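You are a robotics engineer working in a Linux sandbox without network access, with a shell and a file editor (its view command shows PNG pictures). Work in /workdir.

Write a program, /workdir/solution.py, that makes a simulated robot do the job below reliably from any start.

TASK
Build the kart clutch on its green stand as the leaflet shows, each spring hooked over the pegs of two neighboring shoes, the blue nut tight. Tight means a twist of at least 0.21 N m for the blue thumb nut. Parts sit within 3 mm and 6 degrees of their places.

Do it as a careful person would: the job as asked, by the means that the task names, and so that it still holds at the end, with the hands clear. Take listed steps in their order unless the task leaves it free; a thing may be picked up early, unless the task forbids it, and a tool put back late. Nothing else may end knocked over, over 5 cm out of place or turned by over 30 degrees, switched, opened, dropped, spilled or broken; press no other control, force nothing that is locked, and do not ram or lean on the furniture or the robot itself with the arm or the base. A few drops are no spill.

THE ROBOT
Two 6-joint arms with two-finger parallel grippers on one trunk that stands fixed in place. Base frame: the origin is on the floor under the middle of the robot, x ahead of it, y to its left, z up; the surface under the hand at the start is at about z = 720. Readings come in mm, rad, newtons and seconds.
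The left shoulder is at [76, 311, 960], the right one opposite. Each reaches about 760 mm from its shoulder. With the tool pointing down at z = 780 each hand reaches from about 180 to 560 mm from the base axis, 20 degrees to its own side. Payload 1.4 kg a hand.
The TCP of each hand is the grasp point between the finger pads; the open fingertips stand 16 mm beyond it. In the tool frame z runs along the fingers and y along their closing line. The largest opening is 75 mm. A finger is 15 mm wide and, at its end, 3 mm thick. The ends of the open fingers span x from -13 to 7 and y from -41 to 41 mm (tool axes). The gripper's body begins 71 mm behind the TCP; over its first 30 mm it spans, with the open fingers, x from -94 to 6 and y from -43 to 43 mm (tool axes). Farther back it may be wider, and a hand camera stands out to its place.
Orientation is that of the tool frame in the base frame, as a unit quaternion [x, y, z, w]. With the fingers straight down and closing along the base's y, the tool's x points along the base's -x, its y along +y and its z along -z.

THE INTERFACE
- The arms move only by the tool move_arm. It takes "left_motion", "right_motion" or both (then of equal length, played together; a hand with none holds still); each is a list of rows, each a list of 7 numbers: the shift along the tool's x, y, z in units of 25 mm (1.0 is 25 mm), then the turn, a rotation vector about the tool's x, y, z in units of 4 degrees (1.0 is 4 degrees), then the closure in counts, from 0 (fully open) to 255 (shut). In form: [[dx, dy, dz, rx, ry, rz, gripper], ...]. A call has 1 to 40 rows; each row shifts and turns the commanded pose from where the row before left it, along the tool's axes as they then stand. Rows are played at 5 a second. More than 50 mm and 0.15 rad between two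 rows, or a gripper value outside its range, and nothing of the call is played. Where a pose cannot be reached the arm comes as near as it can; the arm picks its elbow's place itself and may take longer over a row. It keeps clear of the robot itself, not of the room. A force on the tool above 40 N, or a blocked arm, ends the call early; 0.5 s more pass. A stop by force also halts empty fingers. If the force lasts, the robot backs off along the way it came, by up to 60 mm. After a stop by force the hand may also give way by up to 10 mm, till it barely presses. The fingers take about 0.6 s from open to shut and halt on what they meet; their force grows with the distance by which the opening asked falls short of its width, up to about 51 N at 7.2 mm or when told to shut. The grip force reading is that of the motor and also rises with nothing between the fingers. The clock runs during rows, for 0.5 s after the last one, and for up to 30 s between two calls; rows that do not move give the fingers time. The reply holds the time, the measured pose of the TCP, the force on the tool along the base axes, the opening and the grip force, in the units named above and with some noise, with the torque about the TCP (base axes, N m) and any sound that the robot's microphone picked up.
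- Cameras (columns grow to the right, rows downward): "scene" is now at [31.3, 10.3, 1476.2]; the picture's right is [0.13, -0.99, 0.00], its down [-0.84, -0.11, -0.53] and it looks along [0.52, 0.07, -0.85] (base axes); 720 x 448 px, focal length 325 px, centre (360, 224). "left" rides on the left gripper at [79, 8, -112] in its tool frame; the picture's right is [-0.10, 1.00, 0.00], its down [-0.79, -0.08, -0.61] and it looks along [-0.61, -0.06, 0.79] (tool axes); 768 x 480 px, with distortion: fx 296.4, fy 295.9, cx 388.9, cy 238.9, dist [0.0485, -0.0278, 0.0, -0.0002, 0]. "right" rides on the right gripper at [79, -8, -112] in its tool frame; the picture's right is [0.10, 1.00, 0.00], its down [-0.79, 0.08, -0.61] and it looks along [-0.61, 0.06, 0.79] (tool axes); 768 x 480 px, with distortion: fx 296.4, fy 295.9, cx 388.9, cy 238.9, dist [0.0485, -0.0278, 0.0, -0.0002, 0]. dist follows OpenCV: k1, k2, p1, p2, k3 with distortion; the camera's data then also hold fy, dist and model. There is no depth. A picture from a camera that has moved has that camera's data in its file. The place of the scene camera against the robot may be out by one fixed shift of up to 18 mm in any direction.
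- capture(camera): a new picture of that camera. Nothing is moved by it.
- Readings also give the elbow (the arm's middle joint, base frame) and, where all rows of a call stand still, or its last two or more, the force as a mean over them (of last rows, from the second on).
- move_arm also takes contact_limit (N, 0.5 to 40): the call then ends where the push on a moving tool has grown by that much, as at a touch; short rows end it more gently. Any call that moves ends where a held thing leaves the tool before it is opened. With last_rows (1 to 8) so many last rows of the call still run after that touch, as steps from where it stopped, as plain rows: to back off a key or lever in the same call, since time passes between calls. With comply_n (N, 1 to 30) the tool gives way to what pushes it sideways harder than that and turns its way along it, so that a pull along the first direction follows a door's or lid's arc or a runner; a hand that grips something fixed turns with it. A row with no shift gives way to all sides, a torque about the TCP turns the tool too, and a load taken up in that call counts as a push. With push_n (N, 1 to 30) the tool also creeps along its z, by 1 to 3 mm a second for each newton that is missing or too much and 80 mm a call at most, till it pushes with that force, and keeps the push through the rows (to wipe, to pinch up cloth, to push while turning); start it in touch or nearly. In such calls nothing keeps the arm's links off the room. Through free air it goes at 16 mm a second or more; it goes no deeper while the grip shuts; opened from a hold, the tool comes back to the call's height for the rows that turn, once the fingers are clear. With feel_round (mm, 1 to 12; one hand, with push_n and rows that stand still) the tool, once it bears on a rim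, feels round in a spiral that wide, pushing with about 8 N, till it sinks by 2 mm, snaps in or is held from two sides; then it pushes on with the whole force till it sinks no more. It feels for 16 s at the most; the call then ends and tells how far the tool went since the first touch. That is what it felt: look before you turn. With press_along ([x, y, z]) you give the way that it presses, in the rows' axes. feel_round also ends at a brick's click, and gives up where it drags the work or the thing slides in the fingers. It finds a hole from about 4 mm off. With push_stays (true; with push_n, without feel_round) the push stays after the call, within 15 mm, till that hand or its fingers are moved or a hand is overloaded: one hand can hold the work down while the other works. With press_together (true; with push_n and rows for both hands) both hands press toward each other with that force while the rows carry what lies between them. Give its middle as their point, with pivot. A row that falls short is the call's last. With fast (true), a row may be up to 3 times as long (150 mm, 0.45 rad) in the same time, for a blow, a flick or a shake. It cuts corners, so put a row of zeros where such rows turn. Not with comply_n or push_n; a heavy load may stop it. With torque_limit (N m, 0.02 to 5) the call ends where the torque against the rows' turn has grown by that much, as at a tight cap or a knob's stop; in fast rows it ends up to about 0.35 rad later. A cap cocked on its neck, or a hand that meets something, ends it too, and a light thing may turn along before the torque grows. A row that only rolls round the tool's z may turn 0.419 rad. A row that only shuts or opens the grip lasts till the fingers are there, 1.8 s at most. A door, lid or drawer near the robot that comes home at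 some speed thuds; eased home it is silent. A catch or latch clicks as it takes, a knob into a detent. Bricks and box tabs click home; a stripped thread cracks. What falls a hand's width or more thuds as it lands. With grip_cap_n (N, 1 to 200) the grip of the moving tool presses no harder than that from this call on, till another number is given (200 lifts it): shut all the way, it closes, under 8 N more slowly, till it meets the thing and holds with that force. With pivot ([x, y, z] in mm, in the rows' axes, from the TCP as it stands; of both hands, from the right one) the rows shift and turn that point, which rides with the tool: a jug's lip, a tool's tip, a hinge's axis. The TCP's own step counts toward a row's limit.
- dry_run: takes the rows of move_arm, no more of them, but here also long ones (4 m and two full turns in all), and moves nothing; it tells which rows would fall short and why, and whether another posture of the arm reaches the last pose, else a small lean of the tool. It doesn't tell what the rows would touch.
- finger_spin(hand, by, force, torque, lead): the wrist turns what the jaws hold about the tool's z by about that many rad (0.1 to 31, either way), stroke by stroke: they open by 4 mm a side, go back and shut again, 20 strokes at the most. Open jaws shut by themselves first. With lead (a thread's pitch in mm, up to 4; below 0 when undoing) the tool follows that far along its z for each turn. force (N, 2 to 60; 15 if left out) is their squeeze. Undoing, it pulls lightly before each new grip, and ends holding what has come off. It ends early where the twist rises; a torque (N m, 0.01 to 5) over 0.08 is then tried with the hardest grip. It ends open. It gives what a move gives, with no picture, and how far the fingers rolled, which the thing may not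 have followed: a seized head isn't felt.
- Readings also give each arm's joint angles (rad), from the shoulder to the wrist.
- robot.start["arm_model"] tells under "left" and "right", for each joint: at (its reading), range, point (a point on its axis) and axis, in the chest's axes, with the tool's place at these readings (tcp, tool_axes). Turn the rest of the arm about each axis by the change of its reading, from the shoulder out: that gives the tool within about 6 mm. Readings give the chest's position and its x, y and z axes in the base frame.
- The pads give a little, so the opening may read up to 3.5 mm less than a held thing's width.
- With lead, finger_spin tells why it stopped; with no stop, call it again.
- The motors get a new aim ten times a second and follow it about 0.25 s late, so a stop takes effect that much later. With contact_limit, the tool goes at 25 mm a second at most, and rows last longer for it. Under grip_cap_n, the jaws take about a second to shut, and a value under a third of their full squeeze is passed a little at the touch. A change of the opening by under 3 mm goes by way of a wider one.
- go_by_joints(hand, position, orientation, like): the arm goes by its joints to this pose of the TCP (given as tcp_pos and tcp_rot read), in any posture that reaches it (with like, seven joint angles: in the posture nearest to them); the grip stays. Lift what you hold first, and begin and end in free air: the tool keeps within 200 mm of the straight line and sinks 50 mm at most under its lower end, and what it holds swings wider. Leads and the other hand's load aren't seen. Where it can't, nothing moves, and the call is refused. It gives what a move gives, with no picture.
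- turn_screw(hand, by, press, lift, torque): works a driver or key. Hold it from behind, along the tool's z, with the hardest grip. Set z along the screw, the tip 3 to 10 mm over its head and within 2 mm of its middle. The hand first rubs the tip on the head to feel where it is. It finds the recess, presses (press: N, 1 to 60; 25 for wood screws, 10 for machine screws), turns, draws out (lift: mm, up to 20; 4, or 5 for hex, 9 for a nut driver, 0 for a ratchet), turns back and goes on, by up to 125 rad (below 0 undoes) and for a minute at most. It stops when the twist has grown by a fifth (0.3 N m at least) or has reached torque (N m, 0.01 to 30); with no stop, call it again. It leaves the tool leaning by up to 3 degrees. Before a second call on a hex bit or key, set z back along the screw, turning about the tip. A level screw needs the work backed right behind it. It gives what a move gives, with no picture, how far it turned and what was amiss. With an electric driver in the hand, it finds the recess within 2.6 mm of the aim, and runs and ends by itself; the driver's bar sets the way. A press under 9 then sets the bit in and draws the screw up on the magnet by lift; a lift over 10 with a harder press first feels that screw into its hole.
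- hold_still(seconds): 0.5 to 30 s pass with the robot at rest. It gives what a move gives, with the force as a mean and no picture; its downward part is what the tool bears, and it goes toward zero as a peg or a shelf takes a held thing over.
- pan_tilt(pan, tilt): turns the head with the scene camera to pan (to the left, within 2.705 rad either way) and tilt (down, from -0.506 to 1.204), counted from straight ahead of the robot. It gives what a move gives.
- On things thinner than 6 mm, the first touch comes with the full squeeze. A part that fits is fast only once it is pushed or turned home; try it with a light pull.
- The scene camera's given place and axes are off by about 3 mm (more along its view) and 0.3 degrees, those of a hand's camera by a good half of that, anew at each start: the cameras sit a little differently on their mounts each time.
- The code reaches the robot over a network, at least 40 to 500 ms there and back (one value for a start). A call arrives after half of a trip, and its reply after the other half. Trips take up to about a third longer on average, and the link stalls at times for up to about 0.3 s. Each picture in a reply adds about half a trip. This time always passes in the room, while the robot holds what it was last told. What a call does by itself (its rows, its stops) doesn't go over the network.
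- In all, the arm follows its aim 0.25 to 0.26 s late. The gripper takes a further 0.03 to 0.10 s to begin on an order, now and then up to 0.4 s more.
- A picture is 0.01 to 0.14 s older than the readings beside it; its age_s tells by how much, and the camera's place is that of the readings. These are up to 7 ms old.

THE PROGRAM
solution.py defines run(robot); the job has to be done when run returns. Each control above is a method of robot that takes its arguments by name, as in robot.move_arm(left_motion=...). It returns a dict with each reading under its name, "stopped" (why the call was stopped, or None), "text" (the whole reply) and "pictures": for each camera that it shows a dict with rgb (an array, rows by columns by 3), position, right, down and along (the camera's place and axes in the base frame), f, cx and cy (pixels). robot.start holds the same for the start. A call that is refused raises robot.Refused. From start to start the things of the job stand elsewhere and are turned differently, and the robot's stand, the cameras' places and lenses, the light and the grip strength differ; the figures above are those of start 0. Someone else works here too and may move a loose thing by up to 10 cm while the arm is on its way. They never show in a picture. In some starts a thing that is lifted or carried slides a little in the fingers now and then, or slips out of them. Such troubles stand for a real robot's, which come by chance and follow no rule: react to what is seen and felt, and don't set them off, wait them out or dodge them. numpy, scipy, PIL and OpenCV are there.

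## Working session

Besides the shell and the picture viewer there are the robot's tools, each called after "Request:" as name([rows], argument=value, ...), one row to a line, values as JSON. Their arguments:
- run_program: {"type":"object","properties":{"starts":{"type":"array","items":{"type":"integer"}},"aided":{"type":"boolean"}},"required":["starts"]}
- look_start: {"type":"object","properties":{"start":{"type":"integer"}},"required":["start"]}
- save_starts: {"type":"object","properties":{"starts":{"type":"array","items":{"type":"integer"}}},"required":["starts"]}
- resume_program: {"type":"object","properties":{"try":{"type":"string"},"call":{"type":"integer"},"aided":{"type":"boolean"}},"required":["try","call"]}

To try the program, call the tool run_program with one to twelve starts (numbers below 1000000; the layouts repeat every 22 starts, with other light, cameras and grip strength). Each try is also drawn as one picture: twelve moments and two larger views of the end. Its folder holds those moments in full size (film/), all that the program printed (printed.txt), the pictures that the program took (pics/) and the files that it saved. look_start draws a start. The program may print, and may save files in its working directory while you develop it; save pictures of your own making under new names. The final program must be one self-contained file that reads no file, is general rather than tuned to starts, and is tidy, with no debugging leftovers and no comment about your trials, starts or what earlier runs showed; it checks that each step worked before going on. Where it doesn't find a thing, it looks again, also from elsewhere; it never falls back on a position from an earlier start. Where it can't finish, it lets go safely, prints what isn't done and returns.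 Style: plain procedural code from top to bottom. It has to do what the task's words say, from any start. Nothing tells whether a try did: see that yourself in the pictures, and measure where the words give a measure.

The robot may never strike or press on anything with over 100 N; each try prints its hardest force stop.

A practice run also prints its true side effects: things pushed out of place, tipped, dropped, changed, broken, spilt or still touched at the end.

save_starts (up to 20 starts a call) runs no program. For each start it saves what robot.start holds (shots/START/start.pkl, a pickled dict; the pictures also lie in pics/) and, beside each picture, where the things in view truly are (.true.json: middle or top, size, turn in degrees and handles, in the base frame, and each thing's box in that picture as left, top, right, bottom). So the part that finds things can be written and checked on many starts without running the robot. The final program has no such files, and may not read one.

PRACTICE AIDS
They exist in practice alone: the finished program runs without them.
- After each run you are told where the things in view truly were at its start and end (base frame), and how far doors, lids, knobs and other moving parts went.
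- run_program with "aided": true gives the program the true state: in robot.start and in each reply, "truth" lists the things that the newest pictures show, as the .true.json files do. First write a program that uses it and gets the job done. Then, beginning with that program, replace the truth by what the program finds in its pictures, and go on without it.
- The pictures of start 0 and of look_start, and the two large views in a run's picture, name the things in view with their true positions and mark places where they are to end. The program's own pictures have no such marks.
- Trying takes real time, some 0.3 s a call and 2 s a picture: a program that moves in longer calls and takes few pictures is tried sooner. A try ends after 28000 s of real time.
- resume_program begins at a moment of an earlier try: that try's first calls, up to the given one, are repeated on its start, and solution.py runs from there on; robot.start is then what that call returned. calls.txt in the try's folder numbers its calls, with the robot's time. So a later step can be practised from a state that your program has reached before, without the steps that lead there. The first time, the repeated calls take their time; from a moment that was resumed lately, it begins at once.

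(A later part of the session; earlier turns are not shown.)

```bash
cd /workdir && ls && wc -l src/*.py && cat src/mot.py src/nut.py
```

```text
__pycache__
ba0.py
ba1.py
ba2.py
ba3.py
ba4.py
crop.py
dev.py
dims.py
dims2.py
g
kin0.py
lg.py
meas.py
mk.sh
names.py
pics
plot.py
runs
shots
solution.py
src
src_016
start0
sub.py
t1.py
t10.py
t11.py
t12.py
t13.py
t14.py
t15.py
t16.py
t17.py
t18.py
t19.py
t2.py
t20.py
t21.py
t22.py
t3.py
t30.py
t31.py
t32.py
t33.py
t34.py
t35.py
t36.py
t37.py
t38.py
t39.py
t4.py
t40.py
t41.py
t42.py
t43.py
t44.py
t45.py
t46.py
t47.py
t48.py
t49.py
t5.py
t50.py
t51.py
t52.py
t53.py
t54.py
t55.py
t56.py
t57.py
t58.py
t59.py
t6.py
t60.py
t61.py
t7.py
t8.py
t9.py
tl.py
v
   205 src/act.py
   204 src/cal.py
    68 src/dbg.py
    22 src/e1.py
    20 src/e2.py
    14 src/e3.py
    30 src/e4.py
    21 src/e5.py
    59 src/e6.py
    18 src/e7.py
    88 src/find.py
   223 src/fix.py
    32 src/hand.py
   132 src/job.py
   125 src/kin.py
   132 src/know.py
   208 src/mot.py
    87 src/nut.py
   219 src/plan.py
   165 src/see.py
    94 src/shape.py
    40 src/x1.py
    32 src/x2.py
    45 src/x3.py
    57 src/x4.py
    33 src/x_common.py
  2373 total
# How far each joint lags behind its command: bare friction, more for each N m that it bears, and the sag for each N m.
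FRICTION = np.array([[4.8, 5, 3, 13.5, 11.3, 13.5], [0, 2.4, 3, 9, 13, 0], [0, -0.3, -0.6, 0, -17, 0]]) * 1e-3
STIFFNESS = np.array([80.0, 80, 80, 10, 10, 10])
SURVEY = [(300, 480, 930, -5, 0, 0), (480, 470, 930, 30, -20, 0), (450, 350, 900, 15, 70, 0), (520, 280, 930, 35, 0, 10), (320, 290, 920, -5, -60, 0),
          (400, 150, 900, 5, -90, -10), (500, 80, 930, 30, 10, 0), (300, 60, 920, -5, 30, 10), (380, 100, 880, 20, 80, 0)]
PARK = (220, 560, 960, 0, 0, 0)


class Setback(Exception):
    """A step did not work out; the job looks again and has another go."""


def counts(opening):
    return float(np.clip(255 * (1 - opening / 75), 0, 255))


def read_joints(reply, hand):
    """The motor angles, sharpened by the finer reading of the tool's place."""
    q = joints(reply, hand)
    T, P, A = chain(hand, q)
    seen = read_pose(reply, hand)
    J = np.vstack([np.eye(6) / 7e-4, np.cross(A, T[:3, 3] - P).T / 0.1, A.T / 1e-3])
    r = np.r_[np.zeros(6), (seen[:3, 3] - T[:3, 3]) / 0.1, rotvec(seen[:3, :3] @ T[:3, :3].T) / 1e-3]
    return q + np.linalg.lstsq(J, r, rcond=None)[0]


def follow(arm, q):
    """Keeps track of the side of its backlash on which each joint rests."""
    arm.slack = np.clip(arm.slack + (q - arm.q) / 2e-3, -1, 1)
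    arm.q = q


def note(reply):
    for hand, arm in W.arm.items():
        follow(arm, read_joints(reply, hand))
        arm.opening = reply[hand + "_opening"]
    W.reply = reply
    return reply


def tool(hand):
    return true_tool(hand, W.arm[hand].q, W.arm[hand].slack)


def row(A, B):
    D = inv(A) @ B
    return np.round(np.r_[D[:3, 3] / 25, np.degrees(rotvec(D[:3, :3])) / 4], 3)


def gripping(hand, width):
    """Whether the fingers stand as far apart as they do on something of this width."""
    return max(width - 4.5, 0.45 * width) < W.arm[hand].opening < width + 3


def play(hand, aims, **options):
    """Commands a list of joint angles, one a row. Tells whether all of them were played."""
    arm = W.arm[hand]
    rows, last = [], ik(hand, arm.aim)
    for q in aims:
        q = np.clip(q, np.maximum(LIMITS[:, 0] + 0.005, [-9, -9, 0.33, -9, -9, -9]), LIMITS[:, 1] - 0.005)
        whole = row(arm.aim, fk(hand, q))
        n = max(1, math.ceil(np.linalg.norm(whole[:3]) * 25 / 46), math.ceil(np.radians(np.linalg.norm(whole[3:]) * 4) / 0.138))
        for k in range(1, n + 1):
            step = row(arm.aim, fk(hand, last + (q - last) * k / n))
            rows.append(step.tolist() + [arm.grip])
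            arm.aim = arm.aim @ pose(rot(np.radians(4 * step[3:])), 25 * step[:3])
        last = q
    rows += [[0.0] * 6 + [arm.grip]] * 3
    for first in range(0, len(rows), 40):
        reply = note(W.robot.move_arm(**{hand + "_motion": rows[first:first + 40]}, **options))
        stopped = reply["stopped"] or "out of reach" in reply["text"]
        if stopped:
            say("STOP", hand, reply["stopped"], [l for l in reply["text"].split("\n") if not l.startswith(("left_", "right_", "chest", "head", "t:"))])  #D
            arm.aim, arm.doubt = fk(hand, arm.q), 0.6
        if arm.held and not gripping(hand, arm.hold.width):
            name, arm.held, arm.load, W.last_seen = arm.held.kind, None, 0.0, tool(hand)[:3, 3]
            raise Setback("the %s slipped out of the fingers" % name)
        if stopped:
            return False
    return True


def lead(hand, path):
    """Aims for a path of motor angles: each joint is led by its friction, in the way that it moves, and by its share of the load."""
    arm = W.arm[hand]
    aims, at = [], arm.q.copy()
    for q in path:
        moves = abs(q - at) > 1.2e-3
        arm.way = np.where(moves, np.sign(q - at), arm.way)
        at = np.where(moves, q, at)
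        T, P, A = chain(hand, q + W.model[hand][:6])
        lever = np.cross(A, T[:3, 3] - P)[:, 2] * 1e-3
        torque = gravity_torque(hand, q)
        aims.append(q + arm.way * (arm.friction + FRICTION[1] * abs(torque)) + FRICTION[2] * torque + lever * arm.load / STIFFNESS)
    return aims


def drive(hand, path, free=True, **options):
    """Follows a path of motor angles. In free air, what is left of the way improves the figures for friction and for the commanded pose."""
    arm = W.arm[hand]
    start = arm.q  #D
    done = play(hand, lead(hand, path), **options)
    DRIVES.append((hand, start, path[-1], ik(hand, arm.aim), arm.q, arm.way, arm.load, 0, free and done, len(path), arm.friction.copy()))  #D
    if done and free:
        miss = path[-1] - arm.q
        arm.friction = np.clip(arm.friction + 0.06 * np.clip(miss, -0.005, 0.005) * arm.way, FRICTION[0] - 0.005, FRICTION[0] + 0.005)
        arm.aim, arm.doubt = fk(hand, ik(hand, arm.aim) - arm.doubt * miss / max(1, abs(miss).max() / 0.03)), max(0.2, 0.7 * arm.doubt)
    return done


def eased(length, angle, step):
    """Shares of a way, row by row, that start and end gently."""
    n = math.ceil(max(length / step, angle / 0.125) * 1.25) + 1
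    speed = np.minimum(1, np.minimum(np.arange(1, n + 1) / 2, np.arange(n, 0, -1) ** 1.5 / 6))
    return np.cumsum(speed) / speed.sum()


def joint_path(hand, a, b, step=44.0):
    T = [fk(hand, a + (b - a) * k / 4) for k in range(5)]
    length = max(np.linalg.norm(q[:3, 3] - p[:3, 3]) for p, q in zip(T, T[1:])) * 4
    angle = max(np.linalg.norm(rotvec(p[:3, :3].T @ q[:3, :3])) for p, q in zip(T, T[1:])) * 4
    return [a + (b - a) * s for s in eased(length, angle, step)]


def angles(hand, T):
    q = motor_angles(hand, T)
    if margin(q) < -0.06:
        raise Setback("out of reach")
    return q


def line(hand, A, B, step):
    """Motor angles along a straight way between two tool poses."""
    shift, spin = B[:3, 3] - A[:3, 3], rotvec(B[:3, :3] @ A[:3, :3].T)
    return [angles(hand, pose(rot(spin * s) @ A[:3, :3], A[:3, 3] + shift * s)) for s in eased(np.linalg.norm(shift), np.linalg.norm(spin), step)]


def move(hand, T, step=20.0, **options):
    return drive(hand, line(hand, tool(hand), T, step), **options)


def set_grip(hand, opening, **options):
    arm = W.arm[hand]
    arm.grip = counts(opening)
    note(W.robot.move_arm(**{hand + "_motion": [[0.0] * 6 + [arm.grip]]}, **options))


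def posture(hand, x, y, z, tilt, roll, lean):
    s = SIDE[hand]
    R = tool_axes(math.atan2(s * (y - 300), x - 60), math.radians(tilt)) @ rot([math.radians(lean) * s, 0, 0]) @ rot([0, 0, math.radians(roll) * s])
    return ik(hand, pose(R, [x, y * s, z]))


def swing(hand, q):
    return drive(hand, joint_path(hand, W.arm[hand].q, q))


def shoot(camera):
    pic = W.robot.capture(camera=camera)["pictures"][camera]
    K, dist = lens(pic)
    shot = SimpleNamespace(hand=camera, rgb=pic["rgb"], K=K, dist=dist, C=W.head @ camera_pose(pic), given=camera_pose(pic))
    if camera in SIDE:
        arm = W.arm[camera]
        shot.q, shot.slack, shot.scatter, shot.opening = arm.q, arm.slack, np.zeros(6), arm.opening
        if camera not in W.mount:
            return shot
        shot.C = model_camera(shot)[0]
    return prepare(shot)


def wake(robot):
    W.robot, W.reply, W.mount, W.head = robot, robot.start, {}, np.eye(4)
    W.things, W.built, W.tried, W.relays, W.last_seen = [], [], [], 0, None
    W.model = {hand: MODEL_MEAN.copy() for hand in SIDE}
    W.arm = {}
    for hand in SIDE:
        q = read_joints(robot.start, hand)
        W.arm[hand] = SimpleNamespace(q=q, aim=fk(hand, q), slack=np.zeros(6), way=np.ones(6), friction=FRICTION[0].copy(), doubt=0.4,
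                                      grip=0.0, opening=75.0, load=0.0, held=None, parked=True)


def nominal_mount(shots):
    """Where a hand's camera is said to sit on its tool; the places given with its pictures are all out by one shift."""
    tools = [fk(s.hand, s.q) for s in shots]
    A = np.vstack([np.c_[T[:3, :3], np.eye(3)] for T in tools] + [0.15 * np.eye(6)[3:]])
    place = np.linalg.lstsq(A, np.concatenate([s.given[:3, 3] - T[:3, 3] for s, T in zip(shots, tools)] + [np.zeros(3)]), rcond=None)[0][:3]
    return pose(Rotation.from_matrix([T[:3, :3].T @ s.given[:3, :3] for s, T in zip(shots, tools)]).mean().as_matrix(), place)


def survey():
    """Takes pictures of the bench from many postures and calibrates both arms with them."""
    shots = []
    for hand in SIDE:
        swing(hand, posture(hand, *PARK))
    for hand in SIDE:
        own = []
        for view in SURVEY:
            swing(hand, posture(hand, *view))
            own.append(shoot(hand))
        swing(hand, posture(hand, *PARK))
        W.mount[hand] = nominal_mount(own)
        measure_mount(own)
        for s in own:
            s.C = model_camera(s)[0]
        shots += own
    used = calibrate(shots)
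    say("calibrated", used)  #D
    return [prepare(s) for s in shots]
PITCH = 1.5
# The twist read at the wrist includes up to 0.2 N m of the joints' friction.
TIGHT = 0.5


def strokes(hand, G):
    """How to turn the nut with the tool at G in its frame: the cost, the turn at which a stroke begins, and its length."""
    seat = shifted(seat_pose(STEP["nut"], 0), 5 * UP)
    costs = np.array([strain(hand, seat @ turn(-a) @ G, 0.5) for a in AROUND])
    return min((np.roll(costs, -k)[:n + 1].max() - 0.4 * n, -AROUND[k], AROUND[n]) for k in range(len(AROUND)) for n in range(1, 9))


def stroke(hand, axis, angle, **options):
    """Swings the tool about an upright axis, given as a frame."""
    T = inv(axis) @ tool(hand)
    return drive(hand, [angles(hand, axis @ turn(angle * s) @ T) for s in eased(0, abs(angle), 1)], free=False, **options)


def start_nut(plan):
    """Sets the nut on the thread and turns it until a light pull shows that it has caught."""
    hand, depth, misses = plan.hand, plan.step.depth, []
    _, plan.turn, length = strokes(hand, W.arm[hand].grasp)
    say("strokes", math.degrees(plan.turn), math.degrees(length))  #D
    for _ in range(8):
        approach(plan)
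        aside = likeliest(plan, misses)
        move(hand, goal(plan, depth - 8, aside), 3, free=False)
        misses.append(offset(plan))
        path = [angles(hand, goal(plan, misses[-1][2] - 4, aside, -length * s)) for s in eased(0, length, 1)]
        drive(hand, path, free=False, torque_limit=0.15)
        low = offset(plan)[2]
        move(hand, shifted(tool(hand), 8 * UP), 3, free=False)
        say("  nut", misses[-1], "low %.1f" % low, "pulled", offset(plan))  #D
        if offset(plan)[2] < low + 3.5:
            move(hand, tool(hand), free=False)
            release(plan, depth - 2.5)
            return
    W.arm[hand].mountable = False
    raise Setback("the nut does not catch the thread")


def nip(hand, axis):
    """Turns on in small steps with the hardest grip. Tells whether the nut has come to a stop under enough twist."""
    set_grip(hand, 0, grip_cap_n=200)
    firm = 0
    for _ in range(10):
        before = tool(hand)  #D
        drive(hand, [angles(hand, axis @ turn(-0.045) @ inv(axis) @ tool(hand))], free=False)
        say("  nip went %.4f" % -rotvec(tool(hand)[:3, :3] @ before[:3, :3].T)[2], W.reply[hand + "_wrist_torque"], (inv(axis) @ tool(hand))[:3, 3], W.arm[hand].opening, sounds())  #D
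        firm = firm + 1 if W.reply[hand + "_wrist_torque"][2] > TIGHT else 0
        if firm == 2:
            return True
    return False


def tighten():
    """Runs the nut down, stroke by stroke, with a light grip that slips before it can do harm, then makes it tight."""
    nut, grip = mounted("nut")[0], HOLDS["nut"][0]
    options = [(hand, tilt, shifted(grip_pose(grip, 0, tilt), 1.5 * UP)) for hand in SIDE for tilt in TILTS[[0, 1, 3, 5]]]
    hand, _, G = min(options, key=lambda option: strokes(option[0], option[2])[0] + (option[1] / 0.3) ** 2)
    _, begin, length = strokes(hand, G)
    say("tighten", hand, math.degrees(_), math.degrees(begin), math.degrees(length))  #D
    travel(hand, seat_pose(STEP["nut"], 0) @ turn(begin) @ G)
    set_grip(hand, grip.width + grip.gape)
    tight = False
    for _ in range(math.ceil(60 / length)):
        measure_stand(shoot(hand))
        axis = seat_pose(STEP["nut"], 0)
        move(hand, axis @ turn(begin) @ G, 6)
        try:
            set_grip(hand, 0, grip_cap_n=15)
            if not gripping(hand, grip.width):
                raise Setback("the fingers do not find the nut")
            ran = stroke(hand, axis, -length, torque_limit=0.08)
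            say("  stroke", ran, W.reply[hand + "_wrist_torque"], (inv(axis) @ tool(hand) @ inv(G))[:3, 3], W.arm[hand].opening, sounds())  #D
            tight = (not ran or W.reply[hand + "_wrist_torque"][2] > 0.22) and nip(hand, axis)
        finally:
            set_grip(hand, grip.width + grip.gape, grip_cap_n=200)
        turned = (begin - heading((inv(axis) @ tool(hand) @ inv(G))[:, 0]) + 1) % (2 * math.pi) - 1
        nut.T = shifted(axis, 0 if tight else max(0, nut.T[2, 3] - axis[2, 3] - PITCH * turned / (2 * math.pi)) * UP)
        if tight:
            break
        drive(hand, [angles(hand, axis @ turn(begin - turned * (1 - s)) @ G) for s in eased(0, abs(turned), 1)])
    move(hand, shifted(tool(hand), 25 * UP), 10)
    if not (tight and seated(hand, nut)[0]):
        raise Setback("the nut is not tight on its seat")
    return True
```

```bash
cd /workdir && cat src/fix.py src/job.py
```

```text
SPOTS = np.stack(np.meshgrid(*[np.linspace(-6, 6, 41)] * 2, indexing="ij"), -1)


def mounted(*kinds):
    return [part for part in W.built if part.kind in kinds]


def adjust(shot, group, sigma, play, others, turns=(0,)):
    """Fits mounted parts, as one, within the play (shift, turn) that the first of them has on its seat."""
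    first = group[0]
    fits = [fit(shot, group, first.T, [sigma[0], sigma[0], 1e-3, 1e-5, 1e-5, sigma[1]], without(others, *group), 2.0, first.T @ turn(a) @ inv(first.T)) for a in turns]
    move, agree = max(fits, key=lambda result: result[1])
    if agree > 0.3:
        seat = seat_pose(STEP[first.kind], first.place)
        off = inv(seat) @ move @ first.T
        move = seat @ turn(np.clip(heading(off[:, 0]), -play[1], play[1]), np.r_[np.clip(off[:2, 3], -play[0], play[0]), 0]) @ inv(first.T)
        for part in group:
            part.T = move @ part.T


def measure_stand(shot):
    """Fits the stand with all that is on it to a picture, then the plate and the shoes as long as they can be seen."""
    snap("stand", shot)  #D
    stand = W.built[0]
    others = [carried(hand) for hand in SIDE if W.arm[hand].held] + without(neighbours(stand, 120), *W.built)
    frame = turn(heading(stand.T[:, 0]), np.r_[apply(stand.T, [0, 0, 60])[:2], TABLE + 60])
    level = shifted(frame, -60 * UP) @ inv(stand.T)
    move, agree = fit(shot, [thing(part.kind, level @ part.T) for part in W.built], frame, [3, 3, 0.2, 0.002, 0.002, 0.01], others, 4.0)
    if agree > 0.25:
        for part in W.built:
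            part.T = move @ level @ part.T
    if mounted("plate") and not mounted("guard"):
        turns = np.radians([0, -2, 2, -4, 4, -6, 6][:3 if mounted("shoe") else 7])
        adjust(shot, mounted("plate", "shoe", "weight", "spring"), (1e-3, 0.03), (0, 0.15), others + W.built, turns)
        for shoe in mounted("shoe"):
            adjust(shot, [shoe] + [part for part in mounted("weight") if part.place == shoe.place], (0.6, 0.03), (0.9, 0.09), others + W.built)
    change = inv(frame) @ move @ frame  #D
    say("  stand", "%.2f" % agree, stand.T[:3, 3], change[:3, 3], np.degrees(rotvec(change[:3, :3])), "yaws", np.degrees([askew(p)[1] for p in mounted("plate", "shoe")]).round(1), np.array([askew(p)[0] for p in mounted("shoe")]).round(1))  #D
    show(shot, W.built, others, "stand %.2f" % agree, 640)  #D


def goal(plan, rise, aside=(0, 0), spin=0.0):
    """The tool's pose that has the held part so far above its seat."""
    return shifted(seat_pose(plan.step, plan.place) @ turn(plan.turn + spin), np.r_[aside, rise]) @ W.arm[plan.hand].grasp


def offset(plan):
    return carried(plan.hand).T[:3, 3] - seat_pose(plan.step, plan.place)[:3, 3]


def look(plan):
    """Measures the seat and the held part. Tells whether the part has slid."""
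    shot = shoot(plan.hand)
    measure_stand(shot)
    return measure_held(plan.hand, shot)


def approach(plan):
    """Brings the held part to just above where it has to go on."""
    travel(plan.hand, goal(plan, plan.step.depth + 6))
    for rise in (17, 6):
        move(plan.hand, goal(plan, plan.step.depth + rise), 8)
        look(plan)


def likeliest(plan, misses):
    """The shift at which the held part most likely goes on, given the places where it has borne on a rim.
    A picture tells least along the line of sight, and the height of these touches tells how far it was out that way."""
    ray = carried(plan.hand).T[:3, 3] - apply(tool(plan.hand), W.mount[plan.hand][:3, 3])
    slant = ray[:2] / -ray[2]
    high = np.percentile([miss[2] for miss in misses], 25) - plan.step.depth if misses else 0.0
    away = SPOTS + 0.5 * np.clip(high, -4, 4) * slant
    spread = 0.85 ** 2 * np.eye(2) + 1.2 ** 2 * np.outer(slant, slant)
    belief = (1 + np.einsum("ijk,kl,ijl->ij", away, np.linalg.inv(spread), away) / 4) ** -3
    for miss in misses:
        belief *= 1 - 0.75 * np.exp(-((SPOTS - miss[:2]) ** 2).sum(-1) / 1.1)
    return SPOTS.reshape(-1, 2)[cv2.GaussianBlur(belief, (0, 0), 3).argmax()]


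def engage(plan):
    """Lowers the held part until it goes on; where it bears on a rim, lifts it and tries elsewhere."""
    hand, depth, misses = plan.hand, plan.step.depth, []
    for k in range(30):
        aside = likeliest(plan, misses)
        if k:
            move(hand, goal(plan, depth + 13, aside), 8, free=False)
            move(hand, goal(plan, depth + 5, aside), 3)
        if k % 3 == 2 and look(plan):
            misses = []
        before = offset(plan)
        move(hand, goal(plan, max(depth - 11, -6), aside), 3, free=False)
        after = offset(plan)
        say("  peck", aside, before - depth * UP, after - depth * UP)  #D
        if after[2] < max(depth - 5.5, 1.3):
            return True
        misses.append(after if np.linalg.norm(after[:2] - before[:2]) < 3.5 else np.r_[before[:2], after[2]])
    return False


def slide(plan):
    """Slides the held part down to its seat, rocking it where it sticks."""
    for _ in range(4):
        move(plan.hand, goal(plan, plan.drop or -6), 6, free=False)
        here = offset(plan)[2]
        say("  slid", offset(plan), plan.drop)  #D
        if here < plan.drop + 2.5:
            return True
        drive(plan.hand, [angles(plan.hand, goal(plan, here - 8, 4 * np.array([math.cos(a), math.sin(a)]))) for a in np.arange(14) * 0.9], free=False)
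        say("  wiggled", offset(plan))  #D
    return offset(plan)[2] < plan.drop + 6


def release(plan, rise=0.0):
    """Lets go of the held part at its seat and lifts the hand off it."""
    part = let_go(plan.hand, W.arm[plan.hand].hold.width + 5)
    part.T, part.place = shifted(seat_pose(plan.step, plan.place) @ turn(plan.turn), rise * UP), plan.place
    W.built.append(part)
    move(plan.hand, shifted(tool(plan.hand), 25 * UP), 10, free=False)
    return part


def seated(hand, part):
    """Looks, from other sides too if need be, whether a part sits on its seat. Returns that, and where else it was seen."""
    elsewhere, depth = None, STEP[part.kind].depth
    for shot in itertools.chain([shoot(hand)], itertools.islice(inspect(middle(part), 170), 2)):
        measure_stand(shot)
        snap("seated", shot, hand)  #D
        frame, others = pose(None, middle(part)), without(W.built, part)
        T, agree = best_fit(shot, part, frame, [1, 1, 1.5, 0.04, 0.04, 0.03], others, [(0, 0, 0)])
        off = np.linalg.norm(middle(thing(part.kind, T)) - middle(part))
        say("  seated %.2f" % agree, middle(thing(part.kind, T)) - middle(part), "tilt %.1f" % math.degrees(math.acos(T[2, 2])))  #D
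        show(shot, [thing(part.kind, T)], others, "seated %s %.2f" % (part.kind, agree))  #D
        for rise in np.arange(3.5, depth + 4, 3.5) if agree < 0.6 else ():
            raised = thing(part.kind, shifted(part.T, rise * UP))
            P, better = best_fit(shot, raised, shifted(frame, rise * UP), [0.7, 0.7, 2, 0.04, 0.04, 0.03], others, [(0, 0, 0)])
            if better > agree + 0.1:
                T, agree, off = P, better, np.linalg.norm(middle(thing(part.kind, P)) - middle(part))
                say("  raised %.2f" % agree, off)  #D
        if agree > 0.35 and off < 2.6 and T[2, 2] > math.cos(0.09):
            return True, None
        elsewhere = T if agree > 0.45 else elsewhere
    return False, elsewhere


def mount(plan):
    """Brings the held part to its seat, lets go of it and checks that it sits there."""
    hand, this = plan.hand, plan.step
    arm = W.arm[hand]
    approach(plan)
    if not (engage(plan) and slide(plan)):
        move(hand, goal(plan, this.depth + 25), 8, free=False)
        arm.mountable = False
        for part in (arm.held, W.built[0]) if this.kind == "plate" else ():
            part.oriented, part.flats[0] = False, part.flats[0] - 0.15
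        raise Setback("the %s does not go on" % this.kind)
    part = release(plan)
    home, elsewhere = seated(hand, part)
    if not home:
        W.built = without(W.built, part)
        if elsewhere is None:
            raise missing(part)
        part.T = turn(heading(elsewhere[:, 0]), elsewhere[:3, 3])
        raise Setback("the %s has not gone home" % this.kind)


def askew(part):
    """How far a mounted part is shifted sideways and turned from its place on the stand."""
    off = inv(W.built[0].T @ STEP[part.kind].places[part.place]) @ part.T
    return off[1, 3], heading(off[:, 0])


def crookedness(shoe):
    shift, angle = askew(shoe)
    return max(abs(shift) / 3, abs(angle) / math.radians(6))


def set_straight(plan):
    """Grips a mounted shoe by its pegs and draws it, and the plate with it, to its place."""
    hand, shoe = plan.hand, plan.part
    arm = W.arm[hand]
    travel(hand, shifted(shoe.T @ plan.G, 30 * UP))
    measure_stand(shoot(hand))
    grip_part(plan)
    place = W.built[0].T @ STEP["shoe"].places[shoe.place]
    beyond = 0.0
    try:
        for _ in range(7):
            move(hand, place @ pose(None, [0, beyond, -1]) @ arm.grasp, 2, free=False)
            off = inv(place) @ tool(hand) @ inv(arm.grasp)
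            say("  drawn", beyond, off[:3, 3], "%.1f" % math.degrees(heading(off[:, 0])))  #D
            if abs(off[1, 3]) < 0.7:
                break
            beyond = np.clip((beyond if beyond * off[1, 3] < 0 else 0) - 1.2 * off[1, 3], -12, 12)
        move(hand, tool(hand), free=False)
    finally:
        set_grip(hand, plan.grip.width + 6)
    expected = place @ turn(0, (0, np.clip(off[1, 3], -3, 3), 0))
    lug = askew(mounted("plate")[0])[1] * LUG
    drawn = W.built[0].T @ turn((np.clip(lug, off[1, 3] - 1, off[1, 3] + 1) - lug) / LUG) @ inv(W.built[0].T)
    for part in mounted("plate", "shoe", "weight"):
        part.T = drawn @ part.T
    shoe.T = expected
    for weight in mounted("weight"):
        weight.T = seat_pose(STEP["weight"], weight.place)
    move(hand, shifted(tool(hand), 25 * UP), 10, free=False)
    measure_stand(shoot(hand))


def straighten():
    """The plate and the shoes have play: sets them square on the stand."""
    for _ in range(9):
        for shot in itertools.islice(inspect(apply(W.built[0].T, [0, 0, 59]), 190), 1):
            measure_stand(shot)
            measure_stand(shot)
        shoes = sorted([shoe for shoe in mounted("shoe") if crookedness(shoe) > 0.5], key=crookedness, reverse=True)
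        plan = next((plan for plan in (taking(shoe, [], {}, holds=MOUNTED_SHOE_HOLDS) for shoe in shoes) if plan.hand), None)
        say("straighten", np.array([crookedness(shoe) for shoe in mounted("shoe")]), plan and (plan.part.place, plan.hand, math.degrees(plan.tilt), plan.cost))  #D
        if not plan:
            break
        set_straight(plan)
    if max(map(crookedness, mounted("shoe"))) > 1:
        raise Setback("the shoes do not sit square")
    return True
def lacking():
    """How many things of each kind have no known place."""
    known = [part.kind for part in W.things if part.sure] + [arm.held.kind for arm in W.arm.values() if arm.held]
    return {name: sort.count - known.count(name) for name, sort in KINDS.items() if sort.count > known.count(name)}


def wide_views():
    """Yields pictures of the bench: from the head, then from the hands, first of where a thing was last seen."""
    for hand in SIDE:
        park(hand)
    yield shoot("scene")
    if W.last_seen is not None:
        yield from itertools.islice(inspect(np.r_[W.last_seen[:2], TABLE], 280), 3)
    for hand, view in itertools.product(SIDE, SURVEY):
        if not W.arm[hand].held:
            travel(hand, true_tool(hand, posture(hand, *view)))
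            yield shoot(hand)


def check(part):
    """Looks closely whether a thing is about where it is thought to be."""
    shots = list(itertools.islice(inspect(middle(part), 190), 2))
    if shots:
        locate(shots, part, 15, 0.5)
    say("seek", part.kind, part.T[:3, 3], part.sure)  #D
    return part.sure


def seek(name):
    """Looks for the things whose places are not known, until one of this kind is found."""
    known, false = lacking()[name], []
    if any(check(part) for part in W.things if part.kind == name and not part.sure):
        return
    for shot in wide_views():
        for part in spot(shot, lacking(), [part for part in W.things if part.sure] + false)[0]:
            W.things = [other for other in W.things if other.sure or other.kind != part.kind] + [part]
            false += [part] * (not check(part))
        if lacking().get(name, 0) < known:
            W.things = [part for part in W.things if part.sure or part.kind in lacking()]
            return
    raise Setback("the %s cannot be found" % name)


def deliver(hand, seats):
    """Mounts the held part, or sets it down where it can be taken better."""
    arm = W.arm[hand]
    plan = mounting(hand, arm.hold, arm.grasp, seats, 0.0 if arm.direct else 1.0) if arm.mountable else SimpleNamespace(cost=math.inf)
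    if plan.cost + (arm.tilt / 0.6) ** 2 < (math.inf if arm.direct else 6 + 2 * W.relays):
        say("mount", arm.held.kind, plan.place, "cost %.1f" % plan.cost, "psi %.0f" % (math.degrees(heading(goal(plan, 0)[:, 1])) - 90))  #D
        start_nut(plan) if plan.step.kind == "nut" else mount(plan)
        W.relays, W.tried = 0, []
    else:
        say("relay", arm.held.kind, plan.cost)  #D
        W.relays += 1
        set_down(hand, relay(hand, seats))
        if W.relays > 5:
            raise Setback("no way is found to hold the %s for its seat" % seats[0].step.kind)


def advance(this):
    """Does the next thing that a step of the leaflet needs. Tells whether the step is done."""
    checkpoint(this)  #D
    holding = [hand for hand, arm in W.arm.items() if arm.held]
    parts = [part for part in without(W.things, *W.built) if part.kind == this.kind]
    if holding:
        deliver(holding[0], open_seats(this))
    elif this.kind in lacking():
        seek(this.kind)
    elif not W.built[0].oriented:
        orient(W.built[0])
    elif this.kind == "plate" and not parts[0].oriented:
        orient(parts[0])
    else:
        plan = choose([part for part in parts if part.sure], open_seats(this))
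        if not plan.hand:
            raise missing(parts[0])
        say("pick", this.kind, plan.part.T[:3, 3], plan.hand, "w", plan.grip.width, "tilt %.0f way %.0f cost %.1f" % (math.degrees(plan.tilt), math.degrees(heading(-plan.G[:, 0])), plan.cost))  #D
        pick(plan)
    return not open_seats(this)


def persist(patience, action, *arguments):
    """Repeats an action until it tells that its work is done, through so many setbacks."""
    while True:
        try:
            if action(*arguments):
                return
        except Setback as trouble:
            say("SETBACK", trouble)  #D
            patience -= 1
            if patience < 0:
                raise


def begin():
    """Calibrates the arms and finds the things."""
    shots = survey()
    W.robot.pan_tilt(pan=0.1, tilt=1.0)
    first_look(shots, shoot("scene"))
    if "stand" in lacking():
        seek("stand")
    W.built = [part for part in W.things if part.kind == "stand"]
    return True


def withdraw():
    """Puts down what is still held and takes both hands clear."""
    for hand, arm in W.arm.items():
        try:
            if arm.held:
                set_down(hand, relay(hand, []))
            park(hand)
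        except (Setback, W.robot.Refused) as trouble:
            print("The %s hand could not be taken clear: %s." % (hand, trouble))


def run(robot):
    robot = harness(robot)  #D
    wake(robot)
    left = [this.kind for this in STEPS] + ["tightening"]
    try:
        persist(1, begin)
        for this in STEPS:
            persist(4 + len(this.places), advance, this)
            if this.kind == "weight":
                persist(2, straighten)
            left.remove(this.kind)
        persist(2, tighten)
        print("The clutch is built and the nut is tight.")
    except (Setback, robot.Refused) as trouble:
        print("Stopped, because %s. Not done: %s." % (trouble, ", ".join(left)))
    withdraw()
```

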